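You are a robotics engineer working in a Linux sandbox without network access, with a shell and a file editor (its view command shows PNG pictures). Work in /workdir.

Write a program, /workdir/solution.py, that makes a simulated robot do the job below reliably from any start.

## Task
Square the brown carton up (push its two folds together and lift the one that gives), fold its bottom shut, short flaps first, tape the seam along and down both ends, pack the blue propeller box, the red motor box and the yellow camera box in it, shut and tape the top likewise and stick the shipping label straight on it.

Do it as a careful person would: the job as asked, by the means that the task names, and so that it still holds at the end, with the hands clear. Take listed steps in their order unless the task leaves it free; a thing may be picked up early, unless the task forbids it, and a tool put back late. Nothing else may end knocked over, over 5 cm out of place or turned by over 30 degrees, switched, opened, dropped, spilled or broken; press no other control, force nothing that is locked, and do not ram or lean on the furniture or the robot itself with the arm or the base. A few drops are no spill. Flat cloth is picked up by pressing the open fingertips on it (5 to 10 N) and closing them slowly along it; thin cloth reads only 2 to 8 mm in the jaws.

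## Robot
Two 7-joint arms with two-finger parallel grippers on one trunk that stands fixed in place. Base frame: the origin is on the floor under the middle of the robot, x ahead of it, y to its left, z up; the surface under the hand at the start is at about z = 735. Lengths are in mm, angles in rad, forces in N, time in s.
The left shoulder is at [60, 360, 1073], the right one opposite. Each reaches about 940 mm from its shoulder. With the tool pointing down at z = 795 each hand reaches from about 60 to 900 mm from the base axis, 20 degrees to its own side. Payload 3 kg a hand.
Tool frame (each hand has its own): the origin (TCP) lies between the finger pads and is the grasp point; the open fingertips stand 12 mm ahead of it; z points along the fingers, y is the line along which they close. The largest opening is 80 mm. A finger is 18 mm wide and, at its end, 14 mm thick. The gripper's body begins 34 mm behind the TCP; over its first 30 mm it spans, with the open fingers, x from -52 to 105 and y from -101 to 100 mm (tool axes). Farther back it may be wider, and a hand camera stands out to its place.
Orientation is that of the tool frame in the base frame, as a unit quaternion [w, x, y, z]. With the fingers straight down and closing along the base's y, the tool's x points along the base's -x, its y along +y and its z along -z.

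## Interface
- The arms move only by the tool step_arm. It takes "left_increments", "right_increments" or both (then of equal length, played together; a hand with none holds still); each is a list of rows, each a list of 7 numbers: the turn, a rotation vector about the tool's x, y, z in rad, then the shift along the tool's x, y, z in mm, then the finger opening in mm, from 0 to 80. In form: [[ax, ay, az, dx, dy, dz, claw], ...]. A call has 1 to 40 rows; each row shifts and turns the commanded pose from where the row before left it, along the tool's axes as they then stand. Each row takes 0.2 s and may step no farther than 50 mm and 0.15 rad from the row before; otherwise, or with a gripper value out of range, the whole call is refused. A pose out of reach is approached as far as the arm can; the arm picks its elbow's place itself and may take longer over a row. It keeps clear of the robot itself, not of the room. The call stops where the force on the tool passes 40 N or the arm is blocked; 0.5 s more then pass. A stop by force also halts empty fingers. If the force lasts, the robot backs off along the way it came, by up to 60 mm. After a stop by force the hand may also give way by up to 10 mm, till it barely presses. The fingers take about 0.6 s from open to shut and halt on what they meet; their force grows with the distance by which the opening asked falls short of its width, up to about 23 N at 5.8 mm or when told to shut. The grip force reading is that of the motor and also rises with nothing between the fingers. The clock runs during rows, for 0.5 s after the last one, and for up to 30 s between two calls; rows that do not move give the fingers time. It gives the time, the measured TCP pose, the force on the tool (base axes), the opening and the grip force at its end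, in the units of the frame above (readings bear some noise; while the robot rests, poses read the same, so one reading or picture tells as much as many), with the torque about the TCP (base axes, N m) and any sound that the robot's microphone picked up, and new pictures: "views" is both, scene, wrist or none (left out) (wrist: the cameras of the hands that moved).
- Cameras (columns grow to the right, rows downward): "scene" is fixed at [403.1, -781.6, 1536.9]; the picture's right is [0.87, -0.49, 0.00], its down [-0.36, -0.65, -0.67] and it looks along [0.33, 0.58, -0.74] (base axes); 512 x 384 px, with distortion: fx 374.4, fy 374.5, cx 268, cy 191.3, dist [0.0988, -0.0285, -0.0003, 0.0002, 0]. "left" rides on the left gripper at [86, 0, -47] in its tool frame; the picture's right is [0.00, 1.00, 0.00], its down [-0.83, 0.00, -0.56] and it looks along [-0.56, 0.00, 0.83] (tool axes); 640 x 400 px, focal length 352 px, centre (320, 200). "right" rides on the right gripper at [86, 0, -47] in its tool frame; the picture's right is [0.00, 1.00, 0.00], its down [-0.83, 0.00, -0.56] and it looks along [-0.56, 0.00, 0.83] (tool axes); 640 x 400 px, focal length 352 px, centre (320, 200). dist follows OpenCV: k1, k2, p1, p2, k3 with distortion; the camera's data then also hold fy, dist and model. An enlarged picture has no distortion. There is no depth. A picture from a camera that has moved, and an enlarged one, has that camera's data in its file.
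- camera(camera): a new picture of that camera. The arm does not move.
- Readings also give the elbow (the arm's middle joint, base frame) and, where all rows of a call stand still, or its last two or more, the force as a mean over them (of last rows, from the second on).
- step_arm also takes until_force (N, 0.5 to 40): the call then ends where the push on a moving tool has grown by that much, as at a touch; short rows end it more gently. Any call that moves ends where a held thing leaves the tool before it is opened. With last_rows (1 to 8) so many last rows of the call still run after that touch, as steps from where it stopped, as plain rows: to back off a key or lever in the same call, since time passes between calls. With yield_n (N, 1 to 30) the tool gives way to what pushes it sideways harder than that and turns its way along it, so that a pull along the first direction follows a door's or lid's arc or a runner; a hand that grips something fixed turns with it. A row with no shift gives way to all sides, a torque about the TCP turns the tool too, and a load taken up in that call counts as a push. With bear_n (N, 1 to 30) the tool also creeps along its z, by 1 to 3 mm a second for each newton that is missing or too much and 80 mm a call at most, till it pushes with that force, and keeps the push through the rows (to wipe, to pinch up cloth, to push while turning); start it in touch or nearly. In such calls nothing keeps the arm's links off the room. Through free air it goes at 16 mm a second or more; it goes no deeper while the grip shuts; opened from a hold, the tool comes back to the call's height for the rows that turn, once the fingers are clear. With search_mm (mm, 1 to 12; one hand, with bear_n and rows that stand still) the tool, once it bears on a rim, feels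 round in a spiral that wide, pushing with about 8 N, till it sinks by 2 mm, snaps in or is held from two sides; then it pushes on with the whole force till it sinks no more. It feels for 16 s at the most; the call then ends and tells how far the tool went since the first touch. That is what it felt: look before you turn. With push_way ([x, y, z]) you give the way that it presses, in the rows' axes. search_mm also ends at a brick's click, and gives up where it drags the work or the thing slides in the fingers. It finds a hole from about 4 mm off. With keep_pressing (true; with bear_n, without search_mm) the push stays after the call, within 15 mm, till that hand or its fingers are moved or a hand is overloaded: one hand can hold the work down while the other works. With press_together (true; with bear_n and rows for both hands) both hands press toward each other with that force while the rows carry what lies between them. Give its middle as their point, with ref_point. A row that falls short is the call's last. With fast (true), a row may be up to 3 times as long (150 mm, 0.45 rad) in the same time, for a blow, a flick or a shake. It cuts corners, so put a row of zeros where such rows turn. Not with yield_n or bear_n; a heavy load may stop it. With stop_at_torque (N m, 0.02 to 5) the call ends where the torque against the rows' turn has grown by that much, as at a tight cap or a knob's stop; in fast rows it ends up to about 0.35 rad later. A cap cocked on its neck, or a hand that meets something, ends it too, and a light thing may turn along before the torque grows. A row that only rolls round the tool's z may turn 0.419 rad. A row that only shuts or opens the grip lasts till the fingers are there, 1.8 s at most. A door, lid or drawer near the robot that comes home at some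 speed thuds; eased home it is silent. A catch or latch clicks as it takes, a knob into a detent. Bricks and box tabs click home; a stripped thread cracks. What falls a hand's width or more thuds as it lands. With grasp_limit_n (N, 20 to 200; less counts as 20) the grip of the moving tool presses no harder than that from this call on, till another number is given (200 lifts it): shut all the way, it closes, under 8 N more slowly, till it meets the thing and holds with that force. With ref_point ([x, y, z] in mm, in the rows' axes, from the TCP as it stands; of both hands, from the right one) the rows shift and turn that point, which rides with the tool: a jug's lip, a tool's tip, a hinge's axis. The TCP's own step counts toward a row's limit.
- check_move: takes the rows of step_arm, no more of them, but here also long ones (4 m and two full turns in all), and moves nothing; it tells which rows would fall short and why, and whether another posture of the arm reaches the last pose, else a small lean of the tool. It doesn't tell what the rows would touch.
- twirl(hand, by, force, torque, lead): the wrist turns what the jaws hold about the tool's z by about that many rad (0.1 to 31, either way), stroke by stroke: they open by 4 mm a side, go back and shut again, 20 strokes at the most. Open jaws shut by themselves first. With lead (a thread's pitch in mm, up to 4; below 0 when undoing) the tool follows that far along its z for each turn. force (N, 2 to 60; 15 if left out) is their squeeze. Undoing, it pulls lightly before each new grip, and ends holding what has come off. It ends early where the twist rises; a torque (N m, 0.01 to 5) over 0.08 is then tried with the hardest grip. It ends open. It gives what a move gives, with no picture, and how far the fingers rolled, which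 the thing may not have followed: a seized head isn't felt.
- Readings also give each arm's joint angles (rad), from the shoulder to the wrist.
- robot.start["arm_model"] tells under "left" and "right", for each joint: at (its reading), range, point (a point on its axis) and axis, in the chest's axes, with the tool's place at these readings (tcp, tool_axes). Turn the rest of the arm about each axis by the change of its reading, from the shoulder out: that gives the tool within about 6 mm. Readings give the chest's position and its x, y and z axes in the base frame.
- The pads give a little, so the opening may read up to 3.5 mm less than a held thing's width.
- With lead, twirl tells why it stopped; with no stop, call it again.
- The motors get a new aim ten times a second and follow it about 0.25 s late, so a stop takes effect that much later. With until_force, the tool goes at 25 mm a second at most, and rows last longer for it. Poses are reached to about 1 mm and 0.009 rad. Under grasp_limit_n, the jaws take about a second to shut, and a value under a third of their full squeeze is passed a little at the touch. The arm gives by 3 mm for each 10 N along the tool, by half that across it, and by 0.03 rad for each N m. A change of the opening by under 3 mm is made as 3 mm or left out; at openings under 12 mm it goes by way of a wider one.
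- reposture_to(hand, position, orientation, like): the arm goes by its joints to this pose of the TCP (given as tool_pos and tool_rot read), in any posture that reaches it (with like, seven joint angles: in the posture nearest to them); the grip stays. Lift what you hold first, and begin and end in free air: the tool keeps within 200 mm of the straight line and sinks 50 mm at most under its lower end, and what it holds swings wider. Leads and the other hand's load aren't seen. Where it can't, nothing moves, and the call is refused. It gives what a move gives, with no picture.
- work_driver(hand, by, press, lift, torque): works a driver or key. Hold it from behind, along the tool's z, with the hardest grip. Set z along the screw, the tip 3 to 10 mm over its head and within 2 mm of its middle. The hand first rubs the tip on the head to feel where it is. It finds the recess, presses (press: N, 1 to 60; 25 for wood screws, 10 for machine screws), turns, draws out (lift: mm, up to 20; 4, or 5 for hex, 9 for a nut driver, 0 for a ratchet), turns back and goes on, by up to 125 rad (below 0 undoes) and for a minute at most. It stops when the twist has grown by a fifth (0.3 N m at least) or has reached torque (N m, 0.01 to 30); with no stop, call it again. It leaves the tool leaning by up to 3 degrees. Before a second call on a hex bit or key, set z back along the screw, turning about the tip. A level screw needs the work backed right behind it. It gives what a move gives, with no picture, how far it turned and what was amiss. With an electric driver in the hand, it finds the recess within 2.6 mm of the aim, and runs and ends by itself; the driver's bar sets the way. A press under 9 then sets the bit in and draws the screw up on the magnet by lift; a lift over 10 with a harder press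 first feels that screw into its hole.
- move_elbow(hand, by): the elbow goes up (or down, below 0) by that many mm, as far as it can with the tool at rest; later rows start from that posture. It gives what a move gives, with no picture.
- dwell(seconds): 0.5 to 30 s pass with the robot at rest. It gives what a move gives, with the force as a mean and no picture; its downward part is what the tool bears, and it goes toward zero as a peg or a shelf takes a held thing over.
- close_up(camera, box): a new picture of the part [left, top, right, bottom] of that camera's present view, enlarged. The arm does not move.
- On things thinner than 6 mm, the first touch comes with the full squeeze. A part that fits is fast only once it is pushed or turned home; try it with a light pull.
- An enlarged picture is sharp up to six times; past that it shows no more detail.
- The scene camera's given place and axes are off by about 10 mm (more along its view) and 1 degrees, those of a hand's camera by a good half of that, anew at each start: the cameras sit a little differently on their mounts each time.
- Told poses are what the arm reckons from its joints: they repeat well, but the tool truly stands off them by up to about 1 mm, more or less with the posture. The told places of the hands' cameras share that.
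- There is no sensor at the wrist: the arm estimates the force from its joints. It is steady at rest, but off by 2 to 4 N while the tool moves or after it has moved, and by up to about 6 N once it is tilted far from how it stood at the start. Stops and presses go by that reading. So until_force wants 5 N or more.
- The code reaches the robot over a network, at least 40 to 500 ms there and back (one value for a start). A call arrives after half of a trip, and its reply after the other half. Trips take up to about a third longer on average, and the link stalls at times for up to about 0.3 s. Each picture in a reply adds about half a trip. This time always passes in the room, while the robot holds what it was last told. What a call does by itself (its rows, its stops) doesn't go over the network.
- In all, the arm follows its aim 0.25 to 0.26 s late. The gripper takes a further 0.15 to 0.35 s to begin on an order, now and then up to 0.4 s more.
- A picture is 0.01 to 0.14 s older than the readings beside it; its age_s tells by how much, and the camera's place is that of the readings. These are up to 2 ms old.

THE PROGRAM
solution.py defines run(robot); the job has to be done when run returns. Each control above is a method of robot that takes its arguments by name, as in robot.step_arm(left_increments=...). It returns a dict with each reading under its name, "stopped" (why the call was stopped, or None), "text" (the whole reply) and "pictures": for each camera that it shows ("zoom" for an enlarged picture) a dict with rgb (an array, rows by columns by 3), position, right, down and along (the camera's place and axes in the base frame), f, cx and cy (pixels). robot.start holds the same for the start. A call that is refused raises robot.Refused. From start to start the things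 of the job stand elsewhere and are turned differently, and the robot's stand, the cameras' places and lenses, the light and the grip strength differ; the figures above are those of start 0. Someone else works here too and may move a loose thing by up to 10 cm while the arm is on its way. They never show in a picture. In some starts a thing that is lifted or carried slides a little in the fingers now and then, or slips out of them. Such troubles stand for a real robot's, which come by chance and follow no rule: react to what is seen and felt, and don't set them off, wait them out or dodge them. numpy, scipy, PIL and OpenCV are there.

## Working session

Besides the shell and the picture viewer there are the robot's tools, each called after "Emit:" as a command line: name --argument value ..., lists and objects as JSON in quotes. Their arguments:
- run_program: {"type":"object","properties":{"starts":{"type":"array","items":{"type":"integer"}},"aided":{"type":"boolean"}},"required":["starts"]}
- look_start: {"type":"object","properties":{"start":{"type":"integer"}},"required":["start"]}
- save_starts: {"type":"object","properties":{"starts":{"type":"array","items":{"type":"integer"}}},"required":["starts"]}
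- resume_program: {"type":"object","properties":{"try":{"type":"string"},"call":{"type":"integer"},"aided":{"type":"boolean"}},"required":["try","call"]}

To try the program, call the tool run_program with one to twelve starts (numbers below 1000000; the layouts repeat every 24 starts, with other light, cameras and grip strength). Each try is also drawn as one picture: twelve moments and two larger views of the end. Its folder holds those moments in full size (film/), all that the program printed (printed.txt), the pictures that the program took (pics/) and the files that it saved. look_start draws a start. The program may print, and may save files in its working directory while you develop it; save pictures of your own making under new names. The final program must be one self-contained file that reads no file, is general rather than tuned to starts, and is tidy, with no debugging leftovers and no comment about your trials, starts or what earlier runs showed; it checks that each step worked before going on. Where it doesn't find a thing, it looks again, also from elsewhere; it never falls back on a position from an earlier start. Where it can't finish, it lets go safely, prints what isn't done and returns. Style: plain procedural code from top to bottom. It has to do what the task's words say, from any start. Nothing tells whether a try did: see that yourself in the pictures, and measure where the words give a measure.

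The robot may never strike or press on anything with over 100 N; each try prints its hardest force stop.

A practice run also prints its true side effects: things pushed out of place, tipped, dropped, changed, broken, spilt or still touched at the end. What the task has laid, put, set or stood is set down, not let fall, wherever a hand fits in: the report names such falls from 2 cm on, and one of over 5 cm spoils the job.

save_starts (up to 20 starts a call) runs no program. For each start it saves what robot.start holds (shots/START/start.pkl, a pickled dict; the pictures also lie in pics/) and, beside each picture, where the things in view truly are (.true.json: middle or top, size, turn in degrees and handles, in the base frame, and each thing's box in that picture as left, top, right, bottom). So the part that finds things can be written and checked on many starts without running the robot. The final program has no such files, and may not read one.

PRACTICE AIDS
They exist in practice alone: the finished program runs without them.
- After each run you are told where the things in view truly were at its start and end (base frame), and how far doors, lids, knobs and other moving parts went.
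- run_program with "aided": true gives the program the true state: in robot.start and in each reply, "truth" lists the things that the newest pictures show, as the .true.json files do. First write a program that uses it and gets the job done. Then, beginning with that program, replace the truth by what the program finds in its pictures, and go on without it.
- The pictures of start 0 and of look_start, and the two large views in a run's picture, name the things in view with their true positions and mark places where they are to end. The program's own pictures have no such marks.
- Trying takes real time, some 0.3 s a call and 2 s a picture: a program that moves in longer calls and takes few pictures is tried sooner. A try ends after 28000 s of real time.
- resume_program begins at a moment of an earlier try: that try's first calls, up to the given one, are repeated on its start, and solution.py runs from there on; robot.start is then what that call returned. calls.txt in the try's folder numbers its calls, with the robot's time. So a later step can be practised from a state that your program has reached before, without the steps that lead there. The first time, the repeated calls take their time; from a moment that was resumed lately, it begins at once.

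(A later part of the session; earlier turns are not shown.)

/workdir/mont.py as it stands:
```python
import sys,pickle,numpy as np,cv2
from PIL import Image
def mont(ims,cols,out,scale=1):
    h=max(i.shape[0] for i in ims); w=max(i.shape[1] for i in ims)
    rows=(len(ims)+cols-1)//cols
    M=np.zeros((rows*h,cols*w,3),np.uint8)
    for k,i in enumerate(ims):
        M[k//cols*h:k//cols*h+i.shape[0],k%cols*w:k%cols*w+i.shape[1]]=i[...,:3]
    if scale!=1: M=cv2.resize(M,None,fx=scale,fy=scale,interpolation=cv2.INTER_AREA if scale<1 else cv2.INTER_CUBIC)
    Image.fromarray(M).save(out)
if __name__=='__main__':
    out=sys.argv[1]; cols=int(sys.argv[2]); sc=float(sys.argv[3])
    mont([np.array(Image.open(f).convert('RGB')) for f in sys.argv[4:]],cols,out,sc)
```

View /workdir/v/m2.png

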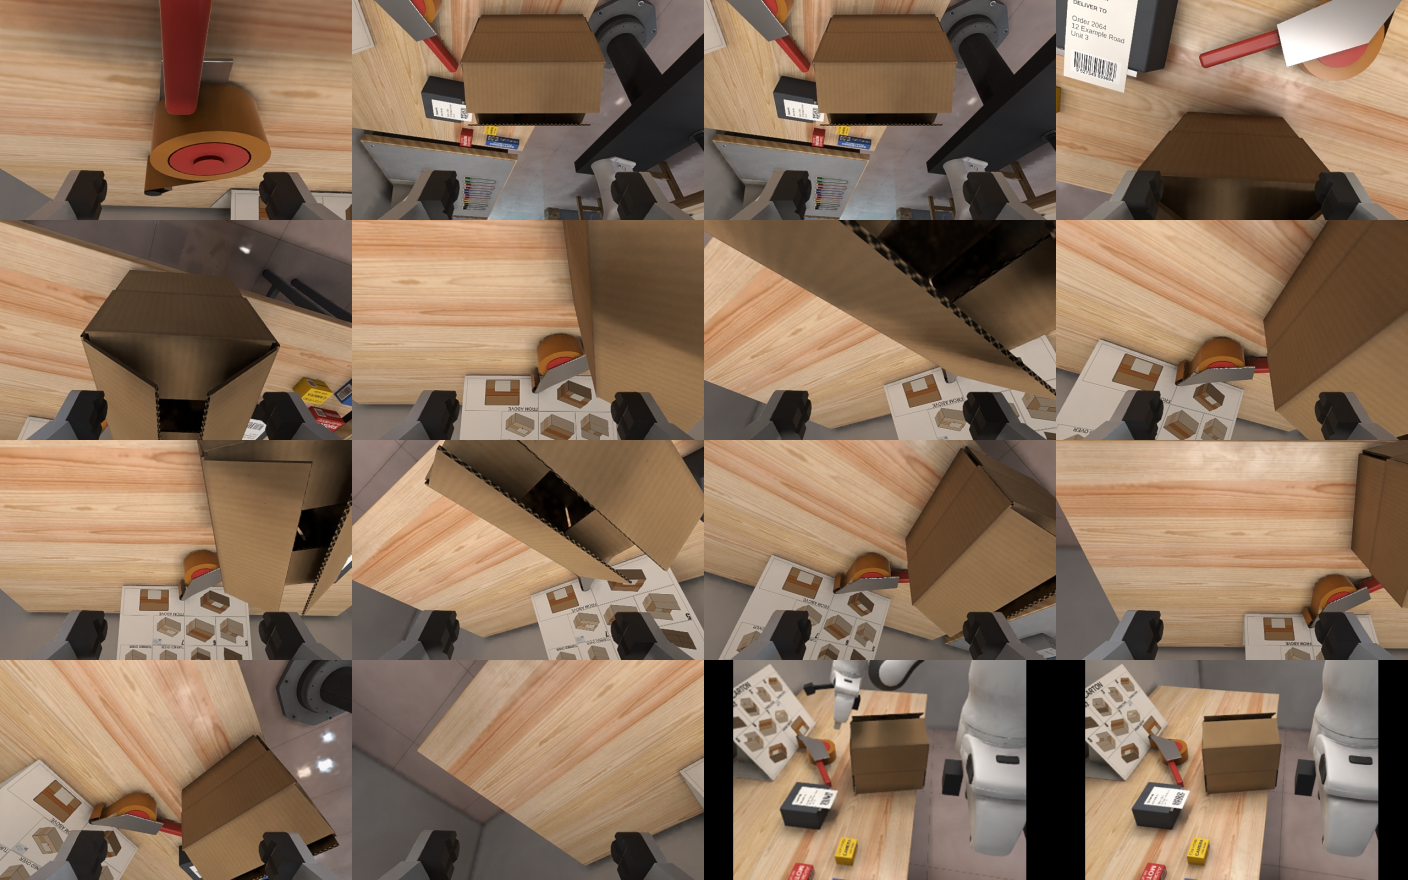

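View /workdir/v/m.png

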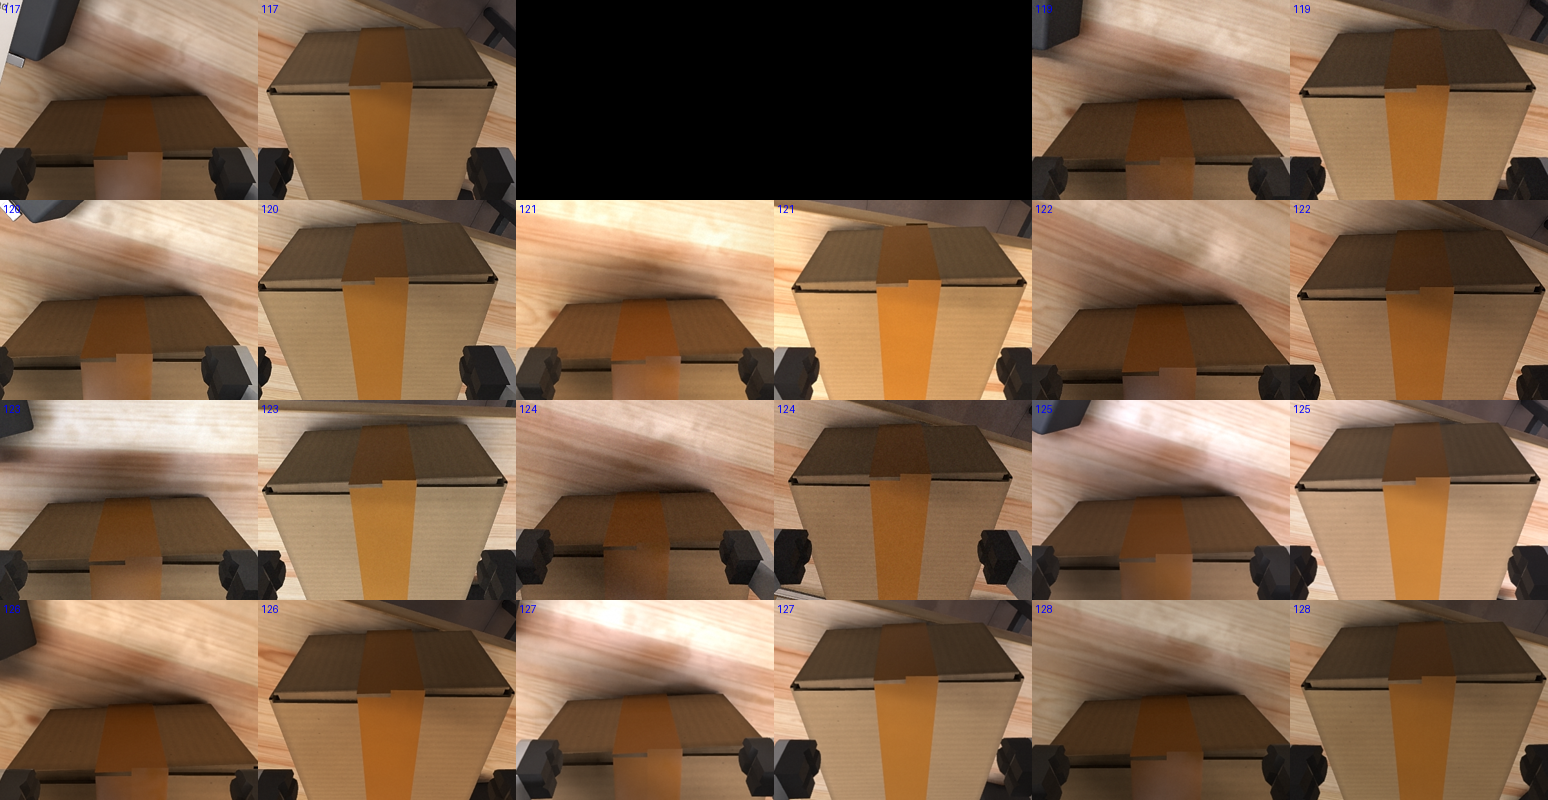

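Emit:
run_program --starts '[129,130,131,132,133,134,135,136,137,138,139,140]' --aided false

```text
start 129: the program ran to its end; ended at 928 s after 339 calls; force stops 0; side effects: none; picture: runs/125_start129/film.png
truly, at the start (base frame, mm): brown carton middle [673.0, -100.0, 737.0], turned -67.0 degrees; blue propeller box middle [635.0, 159.0, 750.0], turned -178.0 degrees; brown carton inside top [632.0, -117.0, 823.0], turned -67.0 degrees; red motor box middle [725.0, 86.0, 752.0], turned -168.0 degrees; yellow camera box middle [760.0, 256.0, 752.0], turned -148.0 degrees; shipping label middle [831.0, 68.0, 810.0], turned -101.0 degrees; brown carton back bottom flap middle [652.0, -293.0, 747.0], turned to 0.0 degrees (shut 90.0, open 0.0); brown carton right bottom flap middle [670.0, -324.0, 740.0], turned to -0.0 degrees (shut 90.0, open 0.0); brown carton back wall middle [739.0, -256.0, 747.0], turned to 178.0 degrees (shut 90.0, open 0.0); brown carton front bottom flap middle [587.0, -136.0, 737.0], turned to 0.0 degrees (shut 90.0, open 0.0); brown carton right wall middle [753.0, -289.0, 740.0], turned to 2.0 degrees (shut 90.0, open 0.0); brown carton left bottom flap middle [577.0, -102.0, 744.0], turned to 0.0 degrees (shut 90.0, open 0.0); brown carton left wall middle [659.0, -67.0, 744.0], turned to 2.0 degrees (shut 90.0, open 0.0); brown carton back top flap middle [825.0, -220.0, 747.0], turned to 0.0 degrees (shut 90.0, open 0.0); brown carton right top flap middle [835.0, -254.0, 740.0], turned to -0.0 degrees (shut 90.0, open 0.0); brown carton front top flap middle [760.0, -63.0, 737.0], turned to 0.0 degrees (shut 90.0, open 0.0)
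truly, at the end (base frame, mm): brown carton middle [659.0, -233.0, 787.0], turned -165.0 degrees; shipping label middle [626.0, -104.0, 840.0], turned -75.0 degrees; brown carton front top flap middle [648.0, -191.0, 838.0], turned to 90.2 degrees (shut 90.0, open 0.0); brown carton right top flap middle [557.0, -168.0, 832.0], turned to 93.2 degrees (shut 90.0, open 0.0)
truly, parts that move: brown carton back bottom flap turns from 90 (shut) to 0 (open) degrees: 0 at the start, -2.8 to 90.3 on the way, 90 at the end; brown carton right bottom flap turns from 90 (shut) to 0 (open) degrees: -0 at the start, -0 to 166.8 on the way, 89.7 at the end; brown carton back wall turns from 90 (shut) to 0 (open) degrees: 178 at the start, 87.7 to 178 on the way, 92.3 at the end; brown carton front bottom flap turns from 90 (shut) to 0 (open) degrees: 0 at the start, 0 to 90.3 on the way, 90 at the end; brown carton right wall turns from 90 (shut) to 0 (open) degrees: 2 at the start, 2 to 92.4 on the way, 87.7 at the end; brown carton left bottom flap turns from 90 (shut) to 0 (open) degrees: 0 at the start, 0 to 172 on the way, 89.7 at the end; brown carton left wall turns from 90 (shut) to 0 (open) degrees: 2 at the start, 2 to 92.4 on the way, 87.7 at the end; brown carton back top flap turns from 90 (shut) to 0 (open) degrees: 0 at the start, -96.4 to 90.4 on the way, 90.3 at the end
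The carton is packed, taped and labelled.

start 130: the program ran to its end; ended at 419 s after 161 calls; force stops 0; side effects: none; picture: runs/125_start130/film.png
truly, at the start (base frame, mm): brown carton middle [644.0, -124.0, 737.0], turned -97.0 degrees; blue propeller box middle [600.0, 280.0, 750.0], turned -41.0 degrees; brown carton inside top [600.0, -119.0, 823.0], turned -97.0 degrees; red motor box middle [602.0, 73.0, 752.0], turned 123.0 degrees; yellow camera box middle [514.0, 61.0, 752.0], turned -106.0 degrees; shipping label middle [790.0, 82.0, 810.0], turned -96.0 degrees; brown carton back bottom flap middle [531.0, -282.0, 747.0], turned to 0.0 degrees (shut 90.0, open 0.0); brown carton back wall middle [624.0, -293.0, 747.0], turned to 178.0 degrees (shut 90.0, open 0.0); brown carton front bottom flap middle [551.0, -113.0, 737.0], turned to 0.0 degrees (shut 90.0, open 0.0); brown carton right bottom flap middle [531.0, -318.0, 740.0], turned to -0.0 degrees (shut 90.0, open 0.0); brown carton left bottom flap middle [559.0, -79.0, 744.0], turned to 0.0 degrees (shut 90.0, open 0.0); label feeder middle [816.0, 79.0, 772.0], turned -96.0 degrees; brown carton right wall middle [620.0, -328.0, 740.0], turned to 2.0 degrees (shut 90.0, open 0.0); brown carton left wall middle [648.0, -89.0, 744.0], turned to 2.0 degrees (shut 90.0, open 0.0); brown carton back top flap middle [718.0, -304.0, 747.0], turned to 0.0 degrees (shut 90.0, open 0.0); brown carton front top flap middle [737.0, -135.0, 737.0], turned to 0.0 degrees (shut 90.0, open 0.0)
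truly, at the end (base frame, mm): brown carton middle [637.0, -208.0, 871.0], turned 25.0 degrees; blue propeller box middle [600.0, 280.0, 750.0], turned -41.0 degrees; brown carton inside top [600.0, -130.0, 916.0], turned 25.0 degrees; red motor box middle [750.0, 270.0, 752.0], turned 90.0 degrees; yellow camera box middle [661.0, 375.0, 752.0], turned 0.0 degrees; shipping label middle [790.0, 82.0, 810.0], turned -96.0 degrees; red tape gun middle [670.0, -327.0, 784.0], turned -7.0 degrees; brown carton left bottom flap middle [533.0, -163.0, 918.0], turned to 90.0 degrees (shut 90.0, open 0.0); brown carton front bottom flap middle [619.0, -169.0, 922.0], turned to 90.2 degrees (shut 90.0, open 0.0); brown carton left wall middle [493.0, -180.0, 871.0], turned to 87.8 degrees (shut 90.0, open 0.0); brown carton back wall middle [569.0, -49.0, 871.0], turned to 92.2 degrees (shut 90.0, open 0.0)
truly, parts that move: brown carton back bottom flap turns from 90 (shut) to 0 (open) degrees: 0 at the start, -2.8 to 90.3 on the way, 90.3 at the end; brown carton back wall turns from 90 (shut) to 0 (open) degrees: 178 at the start, 88.5 to 178 on the way, 92.2 at the end; brown carton front bottom flap turns from 90 (shut) to 0 (open) degrees: 0 at the start, 0 to 90.3 on the way, 90.2 at the end; brown carton right bottom flap turns from 90 (shut) to 0 (open) degrees: -0 at the start, -0 to 169.3 on the way, 90 at the end; brown carton left bottom flap turns from 90 (shut) to 0 (open) degrees: 0 at the start, 0 to 170.4 on the way, 90 at the end; brown carton right wall turns from 90 (shut) to 0 (open) degrees: 2 at the start, 2 to 91.5 on the way, 87.8 at the end; brown carton left wall turns from 90 (shut) to 0 (open) degrees: 2 at the start, 2 to 91.5 on the way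, 87.8 at the end; brown carton back top flap turns from 90 (shut) to 0 (open) degrees: 0 at the start, -1.3 to 1 on the way, 0.7 at the end
Stopped, because the tape gun was not found. Not done: taping the bottom, turning the carton over, packing the boxes, folding the top shut, taping the top, sticking the label on, taking the hands away.

start 131: the program ran to its end; ended at 938 s after 373 calls; force stops 0; side effects: none; picture: runs/125_start131/film.png
truly, at the start (base frame, mm): brown carton middle [768.0, -254.0, 737.0], turned -116.0 degrees; blue propeller box middle [788.0, 166.0, 750.0], turned 133.0 degrees; brown carton inside top [728.0, -234.0, 823.0], turned -116.0 degrees; red motor box middle [738.0, -37.0, 752.0], turned -7.0 degrees; yellow camera box middle [629.0, 122.0, 752.0], turned 58.0 degrees; shipping label middle [875.0, -15.0, 810.0], turned -113.0 degrees; brown carton back bottom flap middle [609.0, -365.0, 747.0], turned to 0.0 degrees (shut 90.0, open 0.0); brown carton right bottom flap middle [597.0, -398.0, 740.0], turned to -0.0 degrees (shut 90.0, open 0.0); brown carton back wall middle [693.0, -406.0, 747.0], turned to 178.0 degrees (shut 90.0, open 0.0); brown carton right wall middle [678.0, -438.0, 740.0], turned to 2.0 degrees (shut 90.0, open 0.0); brown carton front bottom flap middle [684.0, -212.0, 737.0], turned to 0.0 degrees (shut 90.0, open 0.0); brown carton left bottom flap middle [703.0, -182.0, 744.0], turned to 0.0 degrees (shut 90.0, open 0.0); brown carton left wall middle [784.0, -222.0, 744.0], turned to 2.0 degrees (shut 90.0, open 0.0); brown carton right top flap middle [759.0, -477.0, 740.0], turned to -0.0 degrees (shut 90.0, open 0.0); brown carton back top flap middle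 [778.0, -448.0, 747.0], turned to 0.0 degrees (shut 90.0, open 0.0); label feeder middle [899.0, -26.0, 772.0], turned -113.0 degrees
truly, at the end (base frame, mm): brown carton middle [683.0, -242.0, 787.0], turned -176.0 degrees; shipping label middle [670.0, -114.0, 840.0], turned -86.0 degrees; brown carton front top flap middle [679.0, -199.0, 838.0], turned to 90.2 degrees (shut 90.0, open 0.0); brown carton right top flap middle [594.0, -160.0, 832.0], turned to 92.6 degrees (shut 90.0, open 0.0)
truly, parts that move: brown carton back bottom flap turns from 90 (shut) to 0 (open) degrees: 0 at the start, -2.8 to 90.3 on the way, 90 at the end; brown carton right bottom flap turns from 90 (shut) to 0 (open) degrees: -0 at the start, -0 to 172 on the way, 89.7 at the end; brown carton back wall turns from 90 (shut) to 0 (open) degrees: 178 at the start, 87.7 to 178 on the way, 92.3 at the end; brown carton right wall turns from 90 (shut) to 0 (open) degrees: 2 at the start, 2 to 92.3 on the way, 87.7 at the end; brown carton front bottom flap turns from 90 (shut) to 0 (open) degrees: 0 at the start, 0 to 90.3 on the way, 90 at the end; brown carton left bottom flap turns from 90 (shut) to 0 (open) degrees: 0 at the start, 0 to 164.2 on the way, 89.7 at the end; brown carton left wall turns from 90 (shut) to 0 (open) degrees: 2 at the start, 2 to 92.3 on the way, 87.7 at the end; brown carton right top flap turns from 90 (shut) to 0 (open) degrees: -0 at the start, -0 to 162.8 on the way, 92.6 at the end
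The carton is packed, taped and labelled.

start 132: the program ran to its end; ended at 1048 s after 382 calls; force stops 0; side effects: none; picture: runs/125_start132/film.png
truly, at the start (base frame, mm): brown carton middle [652.0, -280.0, 737.0], turned -102.0 degrees; blue propeller box middle [628.0, 103.0, 750.0], turned 33.0 degrees; brown carton inside top [608.0, -270.0, 823.0], turned -102.0 degrees; red motor box middle [564.0, 0.0, 752.0], turned 4.0 degrees; yellow camera box middle [672.0, -52.0, 752.0], turned -147.0 degrees; shipping label middle [809.0, -38.0, 810.0], turned -74.0 degrees; brown carton front bottom flap middle [560.0, -260.0, 737.0], turned to 0.0 degrees (shut 90.0, open 0.0); brown carton left bottom flap middle [571.0, -227.0, 744.0], turned to 0.0 degrees (shut 90.0, open 0.0); brown carton back bottom flap middle [525.0, -426.0, 747.0], turned to 0.0 degrees (shut 90.0, open 0.0); brown carton left wall middle [659.0, -245.0, 744.0], turned to 2.0 degrees (shut 90.0, open 0.0); brown carton back wall middle [616.0, -446.0, 747.0], turned to 178.0 degrees (shut 90.0, open 0.0); brown carton left top flap middle [747.0, -264.0, 744.0], turned to 0.0 degrees (shut 90.0, open 0.0); brown carton front top flap middle [744.0, -299.0, 737.0], turned to 0.0 degrees (shut 90.0, open 0.0); brown carton back top flap middle [708.0, -465.0, 747.0], turned to 0.0 degrees (shut 90.0, open 0.0); label feeder middle [834.0, -31.0, 772.0], turned -74.0 degrees
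truly, at the end (base frame, mm): brown carton middle [605.0, -323.0, 787.0], turned -175.0 degrees; shipping label middle [589.0, -192.0, 840.0], turned -85.0 degrees; brown carton front top flap middle [601.0, -280.0, 838.0], turned to 90.3 degrees (shut 90.0, open 0.0); brown carton right top flap middle [515.0, -242.0, 832.0], turned to 93.4 degrees (shut 90.0, open 0.0); red tape gun middle [660.0, -661.0, 764.0], turned -2.0 degrees; brown carton right wall middle [472.0, -248.0, 787.0], turned to 87.7 degrees (shut 90.0, open 0.0); brown carton left top flap middle [672.0, -231.0, 831.0], turned to 93.9 degrees (shut 90.0, open 0.0); brown carton back top flap middle [586.0, -194.0, 838.0], turned to 90.3 degrees (shut 90.0, open 0.0)
truly, parts that move: brown carton front bottom flap turns from 90 (shut) to 0 (open) degrees: 0 at the start, 0 to 90.3 on the way, 90 at the end; brown carton left bottom flap turns from 90 (shut) to 0 (open) degrees: 0 at the start, 0 to 169.4 on the way, 89.7 at the end; brown carton back bottom flap turns from 90 (shut) to 0 (open) degrees: 0 at the start, -2.8 to 90.3 on the way, 90 at the end; brown carton left wall turns from 90 (shut) to 0 (open) degrees: 2 at the start, 2 to 92.3 on the way, 87.7 at the end; brown carton back wall turns from 90 (shut) to 0 (open) degrees: 178 at the start, 87.7 to 178 on the way, 92.3 at the end; brown carton left top flap turns from 90 (shut) to 0 (open) degrees: 0 at the start, 0 to 162.4 on the way, 93.9 at the end; brown carton front top flap turns from 90 (shut) to 0 (open) degrees: 0 at the start, -96.6 to 90.4 on the way, 90.3 at the end; brown carton back top flap turns from 90 (shut) to 0 (open) degrees: 0 at the start, -95.4 to 90.4 on the way, 90.3 at the end
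The carton is packed, taped and labelled.

start 133: the program ran to its end; ended at 863 s after 352 calls; force stops 0; side effects: none; picture: runs/125_start133/film.png
truly, at the start (base frame, mm): brown carton middle [655.0, -108.0, 737.0], turned -82.0 degrees; blue propeller box middle [729.0, 350.0, 750.0], turned 99.0 degrees; brown carton inside top [611.0, -114.0, 823.0], turned -82.0 degrees; red motor box middle [688.0, 127.0, 752.0], turned -167.0 degrees; yellow camera box middle [629.0, 311.0, 752.0], turned 160.0 degrees; shipping label middle [839.0, 268.0, 810.0], turned -115.0 degrees; brown carton back bottom flap middle [584.0, -289.0, 747.0], turned to 0.0 degrees (shut 90.0, open 0.0); brown carton back wall middle [677.0, -277.0, 747.0], turned to 178.0 degrees (shut 90.0, open 0.0); brown carton front bottom flap middle [562.0, -120.0, 737.0], turned to 0.0 degrees (shut 90.0, open 0.0); brown carton left bottom flap middle [561.0, -85.0, 744.0], turned to 0.0 degrees (shut 90.0, open 0.0); brown carton left wall middle [650.0, -73.0, 744.0], turned to 2.0 degrees (shut 90.0, open 0.0); brown carton back top flap middle [770.0, -264.0, 747.0], turned to 0.0 degrees (shut 90.0, open 0.0); brown carton front top flap middle [748.0, -96.0, 737.0], turned to 0.0 degrees (shut 90.0, open 0.0); brown carton left top flap middle [740.0, -62.0, 744.0], turned to 0.0 degrees (shut 90.0, open 0.0); red tape gun middle [846.0, -422.0, 764.0], turned 3.0 degrees
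truly, at the end (base frame, mm): brown carton middle [699.0, -177.0, 787.0], turned -179.0 degrees; shipping label middle [691.0, -43.0, 840.0], turned -89.0 degrees
truly, parts that move: brown carton back bottom flap turns from 90 (shut) to 0 (open) degrees: 0 at the start, -2.7 to 90.3 on the way, 90 at the end; brown carton back wall turns from 90 (shut) to 0 (open) degrees: 178 at the start, 89.2 to 178 on the way, 92.3 at the end; brown carton front bottom flap turns from 90 (shut) to 0 (open) degrees: 0 at the start, 0 to 90.3 on the way, 90 at the end; brown carton left bottom flap turns from 90 (shut) to 0 (open) degrees: 0 at the start, 0 to 168.3 on the way, 89.7 at the end; brown carton left wall turns from 90 (shut) to 0 (open) degrees: 2 at the start, 2 to 90.8 on the way, 87.7 at the end; brown carton back top flap turns from 90 (shut) to 0 (open) degrees: 0 at the start, -95 to 90.4 on the way, 90.3 at the end; brown carton front top flap turns from 90 (shut) to 0 (open) degrees: 0 at the start, -96.2 to 90.4 on the way, 90.2 at the end; brown carton left top flap turns from 90 (shut) to 0 (open) degrees: 0 at the start, 0 to 162.9 on the way, 91.8 at the end
The carton is packed, taped and labelled.

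start 134: the program ran to its end; ended at 902 s after 356 calls; force stops 0; side effects: none; picture: runs/125_start134/film.png
truly, at the start (base frame, mm): brown carton middle [670.0, -109.0, 737.0], turned -82.0 degrees; blue propeller box middle [717.0, 350.0, 750.0], turned -14.0 degrees; brown carton inside top [626.0, -115.0, 823.0], turned -82.0 degrees; red motor box middle [773.0, 227.0, 752.0], turned -104.0 degrees; yellow camera box middle [685.0, 93.0, 752.0], turned 79.0 degrees; shipping label middle [869.0, 242.0, 810.0], turned -99.0 degrees; brown carton front bottom flap middle [577.0, -122.0, 737.0], turned to 0.0 degrees (shut 90.0, open 0.0); brown carton left bottom flap middle [576.0, -86.0, 744.0], turned to 0.0 degrees (shut 90.0, open 0.0); brown carton back bottom flap middle [599.0, -290.0, 747.0], turned to 0.0 degrees (shut 90.0, open 0.0); brown carton left wall middle [665.0, -75.0, 744.0], turned to 2.0 degrees (shut 90.0, open 0.0); brown carton back wall middle [692.0, -278.0, 747.0], turned to 178.0 degrees (shut 90.0, open 0.0); brown carton left top flap middle [755.0, -63.0, 744.0], turned to 0.0 degrees (shut 90.0, open 0.0); brown carton front top flap middle [763.0, -97.0, 737.0], turned to 0.0 degrees (shut 90.0, open 0.0); brown carton back top flap middle [785.0, -266.0, 747.0], turned to 0.0 degrees (shut 90.0, open 0.0); label feeder middle [895.0, 239.0, 772.0], turned -99.0 degrees
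truly, at the end (base frame, mm): brown carton middle [689.0, -178.0, 787.0], turned 180.0 degrees; shipping label middle [690.0, -47.0, 840.0], turned -90.0 degrees
truly, parts that move: brown carton front bottom flap turns from 90 (shut) to 0 (open) degrees: 0 at the start, 0 to 90.3 on the way, 90 at the end; brown carton left bottom flap turns from 90 (shut) to 0 (open) degrees: 0 at the start, 0 to 171.1 on the way, 89.7 at the end; brown carton back bottom flap turns from 90 (shut) to 0 (open) degrees: 0 at the start, -2.8 to 90.3 on the way, 90 at the end; brown carton left wall turns from 90 (shut) to 0 (open) degrees: 2 at the start, 2 to 91.8 on the way, 87.7 at the end; brown carton back wall turns from 90 (shut) to 0 (open) degrees: 178 at the start, 88.2 to 178 on the way, 92.3 at the end; brown carton left top flap turns from 90 (shut) to 0 (open) degrees: 0 at the start, 0 to 161.8 on the way, 92.3 at the end; brown carton front top flap turns from 90 (shut) to 0 (open) degrees: 0 at the start, -96.8 to 90.4 on the way, 90.2 at the end; brown carton back top flap turns from 90 (shut) to 0 (open) degrees: 0 at the start, -95.6 to 90.4 on the way, 90.3 at the end
The carton is packed, taped and labelled.

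start 135: the program ran to its end; ended at 902 s after 354 calls; force stops 0; side effects: none; picture: runs/125_start135/film.png
truly, at the start (base frame, mm): brown carton middle [755.0, -220.0, 737.0], turned -90.0 degrees; blue propeller box middle [728.0, 207.0, 750.0], turned 57.0 degrees; brown carton inside top [710.0, -220.0, 823.0], turned -90.0 degrees; red motor box middle [734.0, -30.0, 752.0], turned 20.0 degrees; yellow camera box middle [643.0, -22.0, 752.0], turned -180.0 degrees; shipping label middle [855.0, 35.0, 810.0], turned -90.0 degrees; brown carton left bottom flap middle [665.0, -185.0, 744.0], turned to 0.0 degrees (shut 90.0, open 0.0); brown carton front bottom flap middle [661.0, -220.0, 737.0], turned to 0.0 degrees (shut 90.0, open 0.0); brown carton back bottom flap middle [661.0, -390.0, 747.0], turned to 0.0 degrees (shut 90.0, open 0.0); brown carton right bottom flap middle [665.0, -425.0, 740.0], turned to -0.0 degrees (shut 90.0, open 0.0); brown carton left wall middle [755.0, -185.0, 744.0], turned to 2.0 degrees (shut 90.0, open 0.0); brown carton back wall middle [755.0, -390.0, 747.0], turned to 178.0 degrees (shut 90.0, open 0.0); brown carton left top flap middle [845.0, -185.0, 744.0], turned to 0.0 degrees (shut 90.0, open 0.0); brown carton front top flap middle [849.0, -220.0, 737.0], turned to 0.0 degrees (shut 90.0, open 0.0); brown carton back top flap middle [849.0, -390.0, 747.0], turned to 0.0 degrees (shut 90.0, open 0.0)
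truly, at the end (base frame, mm): brown carton middle [687.0, -246.0, 787.0], turned -171.0 degrees; shipping label middle [669.0, -114.0, 840.0], turned -81.0 degrees; brown carton front top flap middle [680.0, -203.0, 838.0], turned to 90.2 degrees (shut 90.0, open 0.0); brown carton right top flap middle [591.0, -172.0, 832.0], turned to 92.8 degrees (shut 90.0, open 0.0); red tape gun middle [770.0, -636.0, 764.0], turned 5.0 degrees
truly, parts that move: brown carton left bottom flap turns from 90 (shut) to 0 (open) degrees: 0 at the start, 0 to 168.6 on the way, 89.7 at the end; brown carton front bottom flap turns from 90 (shut) to 0 (open) degrees: 0 at the start, 0 to 90.3 on the way, 90 at the end; brown carton back bottom flap turns from 90 (shut) to 0 (open) degrees: 0 at the start, -2.8 to 90.3 on the way, 90 at the end; brown carton right bottom flap turns from 90 (shut) to 0 (open) degrees: -0 at the start, -0 to 171.6 on the way, 89.7 at the end; brown carton left wall turns from 90 (shut) to 0 (open) degrees: 2 at the start, 2 to 91.5 on the way, 87.7 at the end; brown carton back wall turns from 90 (shut) to 0 (open) degrees: 178 at the start, 88.5 to 178 on the way, 92.3 at the end; brown carton left top flap turns from 90 (shut) to 0 (open) degrees: 0 at the start, 0 to 162.4 on the way, 91.8 at the end; brown carton front top flap turns from 90 (shut) to 0 (open) degrees: 0 at the start, -96.3 to 90.4 on the way, 90.2 at the end
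The carton is packed, taped and labelled.

start 136: the program ran to its end; ended at 925 s after 353 calls; force stops 0; side effects: none; picture: runs/125_start136/film.png
truly, at the start (base frame, mm): brown carton middle [706.0, -152.0, 737.0], turned -94.0 degrees; blue propeller box middle [648.0, 326.0, 750.0], turned -60.0 degrees; brown carton inside top [661.0, -149.0, 823.0], turned -94.0 degrees; red motor box middle [661.0, 101.0, 752.0], turned -20.0 degrees; yellow camera box middle [586.0, 23.0, 752.0], turned 173.0 degrees; shipping label middle [834.0, 176.0, 810.0], turned -93.0 degrees; brown carton back bottom flap middle [600.0, -314.0, 747.0], turned to 0.0 degrees (shut 90.0, open 0.0); brown carton back wall middle [693.0, -321.0, 747.0], turned to 178.0 degrees (shut 90.0, open 0.0); brown carton front bottom flap middle [612.0, -145.0, 737.0], turned to 0.0 degrees (shut 90.0, open 0.0); brown carton left bottom flap middle [619.0, -110.0, 744.0], turned to 0.0 degrees (shut 90.0, open 0.0); brown carton left wall middle [708.0, -117.0, 744.0], turned to 2.0 degrees (shut 90.0, open 0.0); brown carton right bottom flap middle [601.0, -350.0, 740.0], turned to -0.0 degrees (shut 90.0, open 0.0); brown carton right wall middle [691.0, -356.0, 740.0], turned to 2.0 degrees (shut 90.0, open 0.0); brown carton back top flap middle [787.0, -328.0, 747.0], turned to 0.0 degrees (shut 90.0, open 0.0); brown carton front top flap middle [799.0, -159.0, 737.0], turned to 0.0 degrees (shut 90.0, open 0.0); brown carton left top flap middle [798.0, -123.0, 744.0], turned to 0.0 degrees (shut 90.0, open 0.0)
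truly, at the end (base frame, mm): brown carton middle [659.0, -222.0, 787.0], turned -164.0 degrees; shipping label middle [623.0, -96.0, 840.0], turned -74.0 degrees; red tape gun middle [768.0, -537.0, 764.0], turned -16.0 degrees; brown carton front top flap middle [648.0, -180.0, 838.0], turned to 90.2 degrees (shut 90.0, open 0.0); brown carton right top flap middle [556.0, -159.0, 832.0], turned to 93.5 degrees (shut 90.0, open 0.0)
truly, parts that move: brown carton back bottom flap turns from 90 (shut) to 0 (open) degrees: 0 at the start, -2.8 to 90.3 on the way, 90 at the end; brown carton back wall turns from 90 (shut) to 0 (open) degrees: 178 at the start, 88.3 to 178 on the way, 92.3 at the end; brown carton front bottom flap turns from 90 (shut) to 0 (open) degrees: 0 at the start, 0 to 90.3 on the way, 90 at the end; brown carton left bottom flap turns from 90 (shut) to 0 (open) degrees: 0 at the start, 0 to 167 on the way, 89.7 at the end; brown carton left wall turns from 90 (shut) to 0 (open) degrees: 2 at the start, 2 to 91.7 on the way, 87.7 at the end; brown carton right bottom flap turns from 90 (shut) to 0 (open) degrees: -0 at the start, -0 to 172 on the way, 89.7 at the end; brown carton right wall turns from 90 (shut) to 0 (open) degrees: 2 at the start, 2 to 91.7 on the way, 87.7 at the end; brown carton back top flap turns from 90 (shut) to 0 (open) degrees: 0 at the start, -96.5 to 90.4 on the way, 90.3 at the end
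The carton is packed, taped and labelled.

start 137: the program ran to its end; ended at 850 s after 348 calls; force stops 0; side effects: none; picture: runs/125_start137/film.png
truly, at the start (base frame, mm): brown carton middle [748.0, -165.0, 737.0], turned -95.0 degrees; blue propeller box middle [729.0, 311.0, 750.0], turned 167.0 degrees; brown carton inside top [704.0, -161.0, 823.0], turned -95.0 degrees; red motor box middle [659.0, 141.0, 752.0], turned 101.0 degrees; yellow camera box middle [725.0, 28.0, 752.0], turned 15.0 degrees; shipping label middle [857.0, 89.0, 810.0], turned -90.0 degrees; brown carton front bottom flap middle [655.0, -157.0, 737.0], turned to 0.0 degrees (shut 90.0, open 0.0); brown carton back bottom flap middle [639.0, -326.0, 747.0], turned to 0.0 degrees (shut 90.0, open 0.0); brown carton left bottom flap middle [662.0, -122.0, 744.0], turned to 0.0 degrees (shut 90.0, open 0.0); brown carton right bottom flap middle [640.0, -361.0, 740.0], turned to -0.0 degrees (shut 90.0, open 0.0); brown carton back wall middle [733.0, -335.0, 747.0], turned to 178.0 degrees (shut 90.0, open 0.0); brown carton left wall middle [752.0, -131.0, 744.0], turned to 2.0 degrees (shut 90.0, open 0.0); brown carton right wall middle [729.0, -370.0, 740.0], turned to 2.0 degrees (shut 90.0, open 0.0); brown carton front top flap middle [842.0, -174.0, 737.0], turned to 0.0 degrees (shut 90.0, open 0.0); brown carton left top flap middle [841.0, -139.0, 744.0], turned to 0.0 degrees (shut 90.0, open 0.0); brown carton back top flap middle [826.0, -343.0, 747.0], turned to 0.0 degrees (shut 90.0, open 0.0)
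truly, at the end (base frame, mm): brown carton middle [692.0, -223.0, 787.0], turned -170.0 degrees; shipping label middle [664.0, -94.0, 840.0], turned -80.0 degrees
truly, parts that move: brown carton front bottom flap turns from 90 (shut) to 0 (open) degrees: 0 at the start, 0 to 90.3 on the way, 90 at the end; brown carton back bottom flap turns from 90 (shut) to 0 (open) degrees: 0 at the start, -2.9 to 90.3 on the way, 90 at the end; brown carton left bottom flap turns from 90 (shut) to 0 (open) degrees: 0 at the start, 0 to 164.7 on the way, 89.7 at the end; brown carton right bottom flap turns from 90 (shut) to 0 (open) degrees: -0 at the start, -0 to 172 on the way, 89.7 at the end; brown carton back wall turns from 90 (shut) to 0 (open) degrees: 178 at the start, 87.9 to 178 on the way, 92.3 at the end; brown carton left wall turns from 90 (shut) to 0 (open) degrees: 2 at the start, 2 to 92.1 on the way, 87.7 at the end; brown carton right wall turns from 90 (shut) to 0 (open) degrees: 2 at the start, 2 to 92.1 on the way, 87.7 at the end; brown carton front top flap turns from 90 (shut) to 0 (open) degrees: 0 at the start, -95.4 to 90.3 on the way, 90.2 at the end
The carton is packed, taped and labelled.

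start 138: the program ran to its end; ended at 904 s after 362 calls; force stops 0; side effects: none; picture: runs/125_start138/film.png
truly, at the start (base frame, mm): brown carton middle [624.0, -235.0, 737.0], turned -91.0 degrees; blue propeller box middle [755.0, -64.0, 750.0], turned 5.0 degrees; brown carton inside top [579.0, -235.0, 823.0], turned -91.0 degrees; red motor box middle [724.0, 120.0, 752.0], turned 85.0 degrees; yellow camera box middle [632.0, 44.0, 752.0], turned -6.0 degrees; shipping label middle [836.0, 65.0, 810.0], turned -76.0 degrees; brown carton front bottom flap middle [530.0, -234.0, 737.0], turned to 0.0 degrees (shut 90.0, open 0.0); brown carton left bottom flap middle [534.0, -199.0, 744.0], turned to 0.0 degrees (shut 90.0, open 0.0); brown carton left wall middle [624.0, -200.0, 744.0], turned to 2.0 degrees (shut 90.0, open 0.0); brown carton back bottom flap middle [528.0, -404.0, 747.0], turned to 0.0 degrees (shut 90.0, open 0.0); label feeder middle [862.0, 71.0, 772.0], turned -76.0 degrees; brown carton back wall middle [622.0, -405.0, 747.0], turned to 178.0 degrees (shut 90.0, open 0.0); brown carton left top flap middle [714.0, -201.0, 744.0], turned to 0.0 degrees (shut 90.0, open 0.0); brown carton front top flap middle [718.0, -237.0, 737.0], turned to 0.0 degrees (shut 90.0, open 0.0); brown carton back top flap middle [715.0, -407.0, 747.0], turned to 0.0 degrees (shut 90.0, open 0.0)
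truly, at the end (base frame, mm): brown carton middle [665.0, -230.0, 787.0], turned -165.0 degrees; shipping label middle [627.0, -106.0, 840.0], turned -75.0 degrees; brown carton front top flap middle [653.0, -189.0, 838.0], turned to 90.2 degrees (shut 90.0, open 0.0); brown carton right top flap middle [562.0, -167.0, 832.0], turned to 92.5 degrees (shut 90.0, open 0.0)
truly, parts that move: brown carton front bottom flap turns from 90 (shut) to 0 (open) degrees: 0 at the start, 0 to 90.3 on the way, 90 at the end; brown carton left bottom flap turns from 90 (shut) to 0 (open) degrees: 0 at the start, 0 to 168.6 on the way, 89.7 at the end; brown carton left wall turns from 90 (shut) to 0 (open) degrees: 2 at the start, 2 to 92.4 on the way, 87.7 at the end; brown carton back bottom flap turns from 90 (shut) to 0 (open) degrees: 0 at the start, -2.8 to 90.3 on the way, 90 at the end; brown carton back wall turns from 90 (shut) to 0 (open) degrees: 178 at the start, 87.6 to 178 on the way, 92.3 at the end; brown carton left top flap turns from 90 (shut) to 0 (open) degrees: 0 at the start, 0 to 161.5 on the way, 91.4 at the end; brown carton front top flap turns from 90 (shut) to 0 (open) degrees: 0 at the start, -96.2 to 90.3 on the way, 90.2 at the end; brown carton back top flap turns from 90 (shut) to 0 (open) degrees: 0 at the start, -96.2 to 90.3 on the way, 90.3 at the end
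The carton is packed, taped and labelled.

start 139: the program ran to its end; ended at 940 s after 360 calls; force stops 0; side effects: none; picture: runs/125_start139/film.png
truly, at the start (base frame, mm): brown carton middle [684.0, -137.0, 737.0], turned -121.0 degrees; blue propeller box middle [490.0, 69.0, 750.0], turned 89.0 degrees; brown carton inside top [646.0, -114.0, 823.0], turned -121.0 degrees; red motor box middle [598.0, 295.0, 752.0], turned -165.0 degrees; yellow camera box middle [572.0, 103.0, 752.0], turned -160.0 degrees; shipping label middle [752.0, 120.0, 810.0], turned -97.0 degrees; brown carton back bottom flap middle [515.0, -233.0, 747.0], turned to 0.0 degrees (shut 90.0, open 0.0); brown carton right bottom flap middle [500.0, -265.0, 740.0], turned to -0.0 degrees (shut 90.0, open 0.0); brown carton back wall middle [596.0, -282.0, 747.0], turned to 178.0 degrees (shut 90.0, open 0.0); brown carton right wall middle [577.0, -312.0, 740.0], turned to 2.0 degrees (shut 90.0, open 0.0); label feeder middle [778.0, 117.0, 772.0], turned -97.0 degrees; brown carton back top flap middle [676.0, -331.0, 747.0], turned to 0.0 degrees (shut 90.0, open 0.0); brown carton right top flap middle [654.0, -359.0, 740.0], turned to -0.0 degrees (shut 90.0, open 0.0); brown carton front bottom flap middle [604.0, -88.0, 737.0], turned to 0.0 degrees (shut 90.0, open 0.0); brown carton left bottom flap middle [625.0, -60.0, 744.0], turned to 0.0 degrees (shut 90.0, open 0.0); brown carton left wall middle [702.0, -107.0, 744.0], turned to 2.0 degrees (shut 90.0, open 0.0)
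truly, at the end (base frame, mm): brown carton middle [634.0, -213.0, 787.0], turned -158.0 degrees; shipping label middle [589.0, -90.0, 840.0], turned -68.0 degrees; red tape gun middle [671.0, -484.0, 764.0], turned 7.0 degrees; brown carton front top flap middle [618.0, -173.0, 838.0], turned to 90.2 degrees (shut 90.0, open 0.0); brown carton right top flap middle [525.0, -162.0, 832.0], turned to 93.3 degrees (shut 90.0, open 0.0)
truly, parts that move: brown carton back bottom flap turns from 90 (shut) to 0 (open) degrees: 0 at the start, -2.8 to 90.3 on the way, 90 at the end; brown carton right bottom flap turns from 90 (shut) to 0 (open) degrees: -0 at the start, -0 to 172 on the way, 89.7 at the end; brown carton back wall turns from 90 (shut) to 0 (open) degrees: 178 at the start, 88.9 to 178 on the way, 92.3 at the end; brown carton right wall turns from 90 (shut) to 0 (open) degrees: 2 at the start, 2 to 91.1 on the way, 87.7 at the end; brown carton back top flap turns from 90 (shut) to 0 (open) degrees: 0 at the start, -95.4 to 90.4 on the way, 90.3 at the end; brown carton right top flap turns from 90 (shut) to 0 (open) degrees: -0 at the start, -0 to 163.7 on the way, 93.3 at the end; brown carton front bottom flap turns from 90 (shut) to 0 (open) degrees: 0 at the start, 0 to 90.3 on the way, 90 at the end; brown carton left bottom flap turns from 90 (shut) to 0 (open) degrees: 0 at the start, 0 to 165.3 on the way, 89.7 at the end
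The carton is packed, taped and labelled.

start 140: the program ran to its end; ended at 854 s after 328 calls; force stops 0; side effects: none; picture: runs/125_start140/film.png
truly, at the start (base frame, mm): blue propeller box middle [582.0, 205.0, 750.0], turned 156.0 degrees; brown carton inside top [545.0, -149.0, 823.0], turned -81.0 degrees; red motor box middle [574.0, 67.0, 752.0], turned 17.0 degrees; yellow camera box middle [587.0, 319.0, 752.0], turned 66.0 degrees; shipping label middle [814.0, 70.0, 810.0], turned -107.0 degrees; brown carton back wall middle [614.0, -310.0, 747.0], turned to 178.0 degrees (shut 90.0, open 0.0); brown carton back bottom flap middle [521.0, -324.0, 747.0], turned to 0.0 degrees (shut 90.0, open 0.0); brown carton back top flap middle [707.0, -296.0, 747.0], turned to 0.0 degrees (shut 90.0, open 0.0); brown carton front bottom flap middle [496.0, -156.0, 737.0], turned to 0.0 degrees (shut 90.0, open 0.0); brown carton left wall middle [583.0, -107.0, 744.0], turned to 2.0 degrees (shut 90.0, open 0.0); brown carton front top flap middle [681.0, -128.0, 737.0], turned to 0.0 degrees (shut 90.0, open 0.0); brown carton left bottom flap middle [494.0, -121.0, 744.0], turned to 0.0 degrees (shut 90.0, open 0.0); brown carton left top flap middle [672.0, -94.0, 744.0], turned to 0.0 degrees (shut 90.0, open 0.0); red tape gun middle [710.0, -517.0, 764.0], turned -12.0 degrees; label feeder middle [839.0, 62.0, 772.0], turned -107.0 degrees
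truly, at the end (base frame, mm): brown carton middle [638.0, -213.0, 787.0], turned -156.0 degrees; shipping label middle [587.0, -92.0, 840.0], turned -66.0 degrees; red tape gun middle [713.0, -517.0, 764.0], turned -12.0 degrees; brown carton right top flap middle [528.0, -165.0, 832.0], turned to 92.8 degrees (shut 90.0, open 0.0); brown carton front top flap middle [621.0, -173.0, 838.0], turned to 90.3 degrees (shut 90.0, open 0.0)
truly, parts that move: brown carton back wall turns from 90 (shut) to 0 (open) degrees: 178 at the start, 87.4 to 178 on the way, 92.3 at the end; brown carton back bottom flap turns from 90 (shut) to 0 (open) degrees: 0 at the start, -2.9 to 90.3 on the way, 90 at the end; brown carton back top flap turns from 90 (shut) to 0 (open) degrees: 0 at the start, -95.5 to 90.4 on the way, 90.3 at the end; brown carton front bottom flap turns from 90 (shut) to 0 (open) degrees: 0 at the start, 0 to 90.3 on the way, 90 at the end; brown carton left wall turns from 90 (shut) to 0 (open) degrees: 2 at the start, 2 to 92.6 on the way, 87.7 at the end; brown carton front top flap turns from 90 (shut) to 0 (open) degrees: 0 at the start, -96.9 to 90.3 on the way, 90.3 at the end; brown carton left bottom flap turns from 90 (shut) to 0 (open) degrees: 0 at the start, 0 to 172 on the way, 89.7 at the end; brown carton left top flap turns from 90 (shut) to 0 (open) degrees: 0 at the start, 0 to 162.3 on the way, 92.5 at the end
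The carton is packed, taped and labelled.
```

```bash
cd /workdir; sed -n '112,140p' runs/125_start130/calls.txt | tr '\n' ';'; P=runs/125_start130; python3 mont.py v/m2.png 4 0.55 $(ls $P/pics/*_right.png | tail -14) $P/film/10* $P/film/11*
```

```text
112 300.5 s step_arm;113 302.5 s step_arm;114 304.0 s step_arm;115 310.1 s step_arm;116 313.7 s step_arm;117 317.2 s step_arm;118 318.2 s step_arm;119 319.1 s step_arm;120 321.1 s step_arm;121 324.1 s step_arm;122 332.9 s step_arm;123 334.3 s step_arm;124 338.0 s step_arm;125 339.8 s step_arm;126 345.9 s step_arm;127 347.7 s step_arm;128 350.6 s step_arm;129 354.4 s step_arm;130 358.3 s step_arm;131 359.6 s step_arm;132 361.6 s step_arm;133 366.9 s step_arm;134 367.2 s camera;135 369.1 s camera;136 373.8 s step_arm;137 374.1 s camera;138 380.4 s step_arm;139 381.3 s step_arm;140 381.6 s camera;
```

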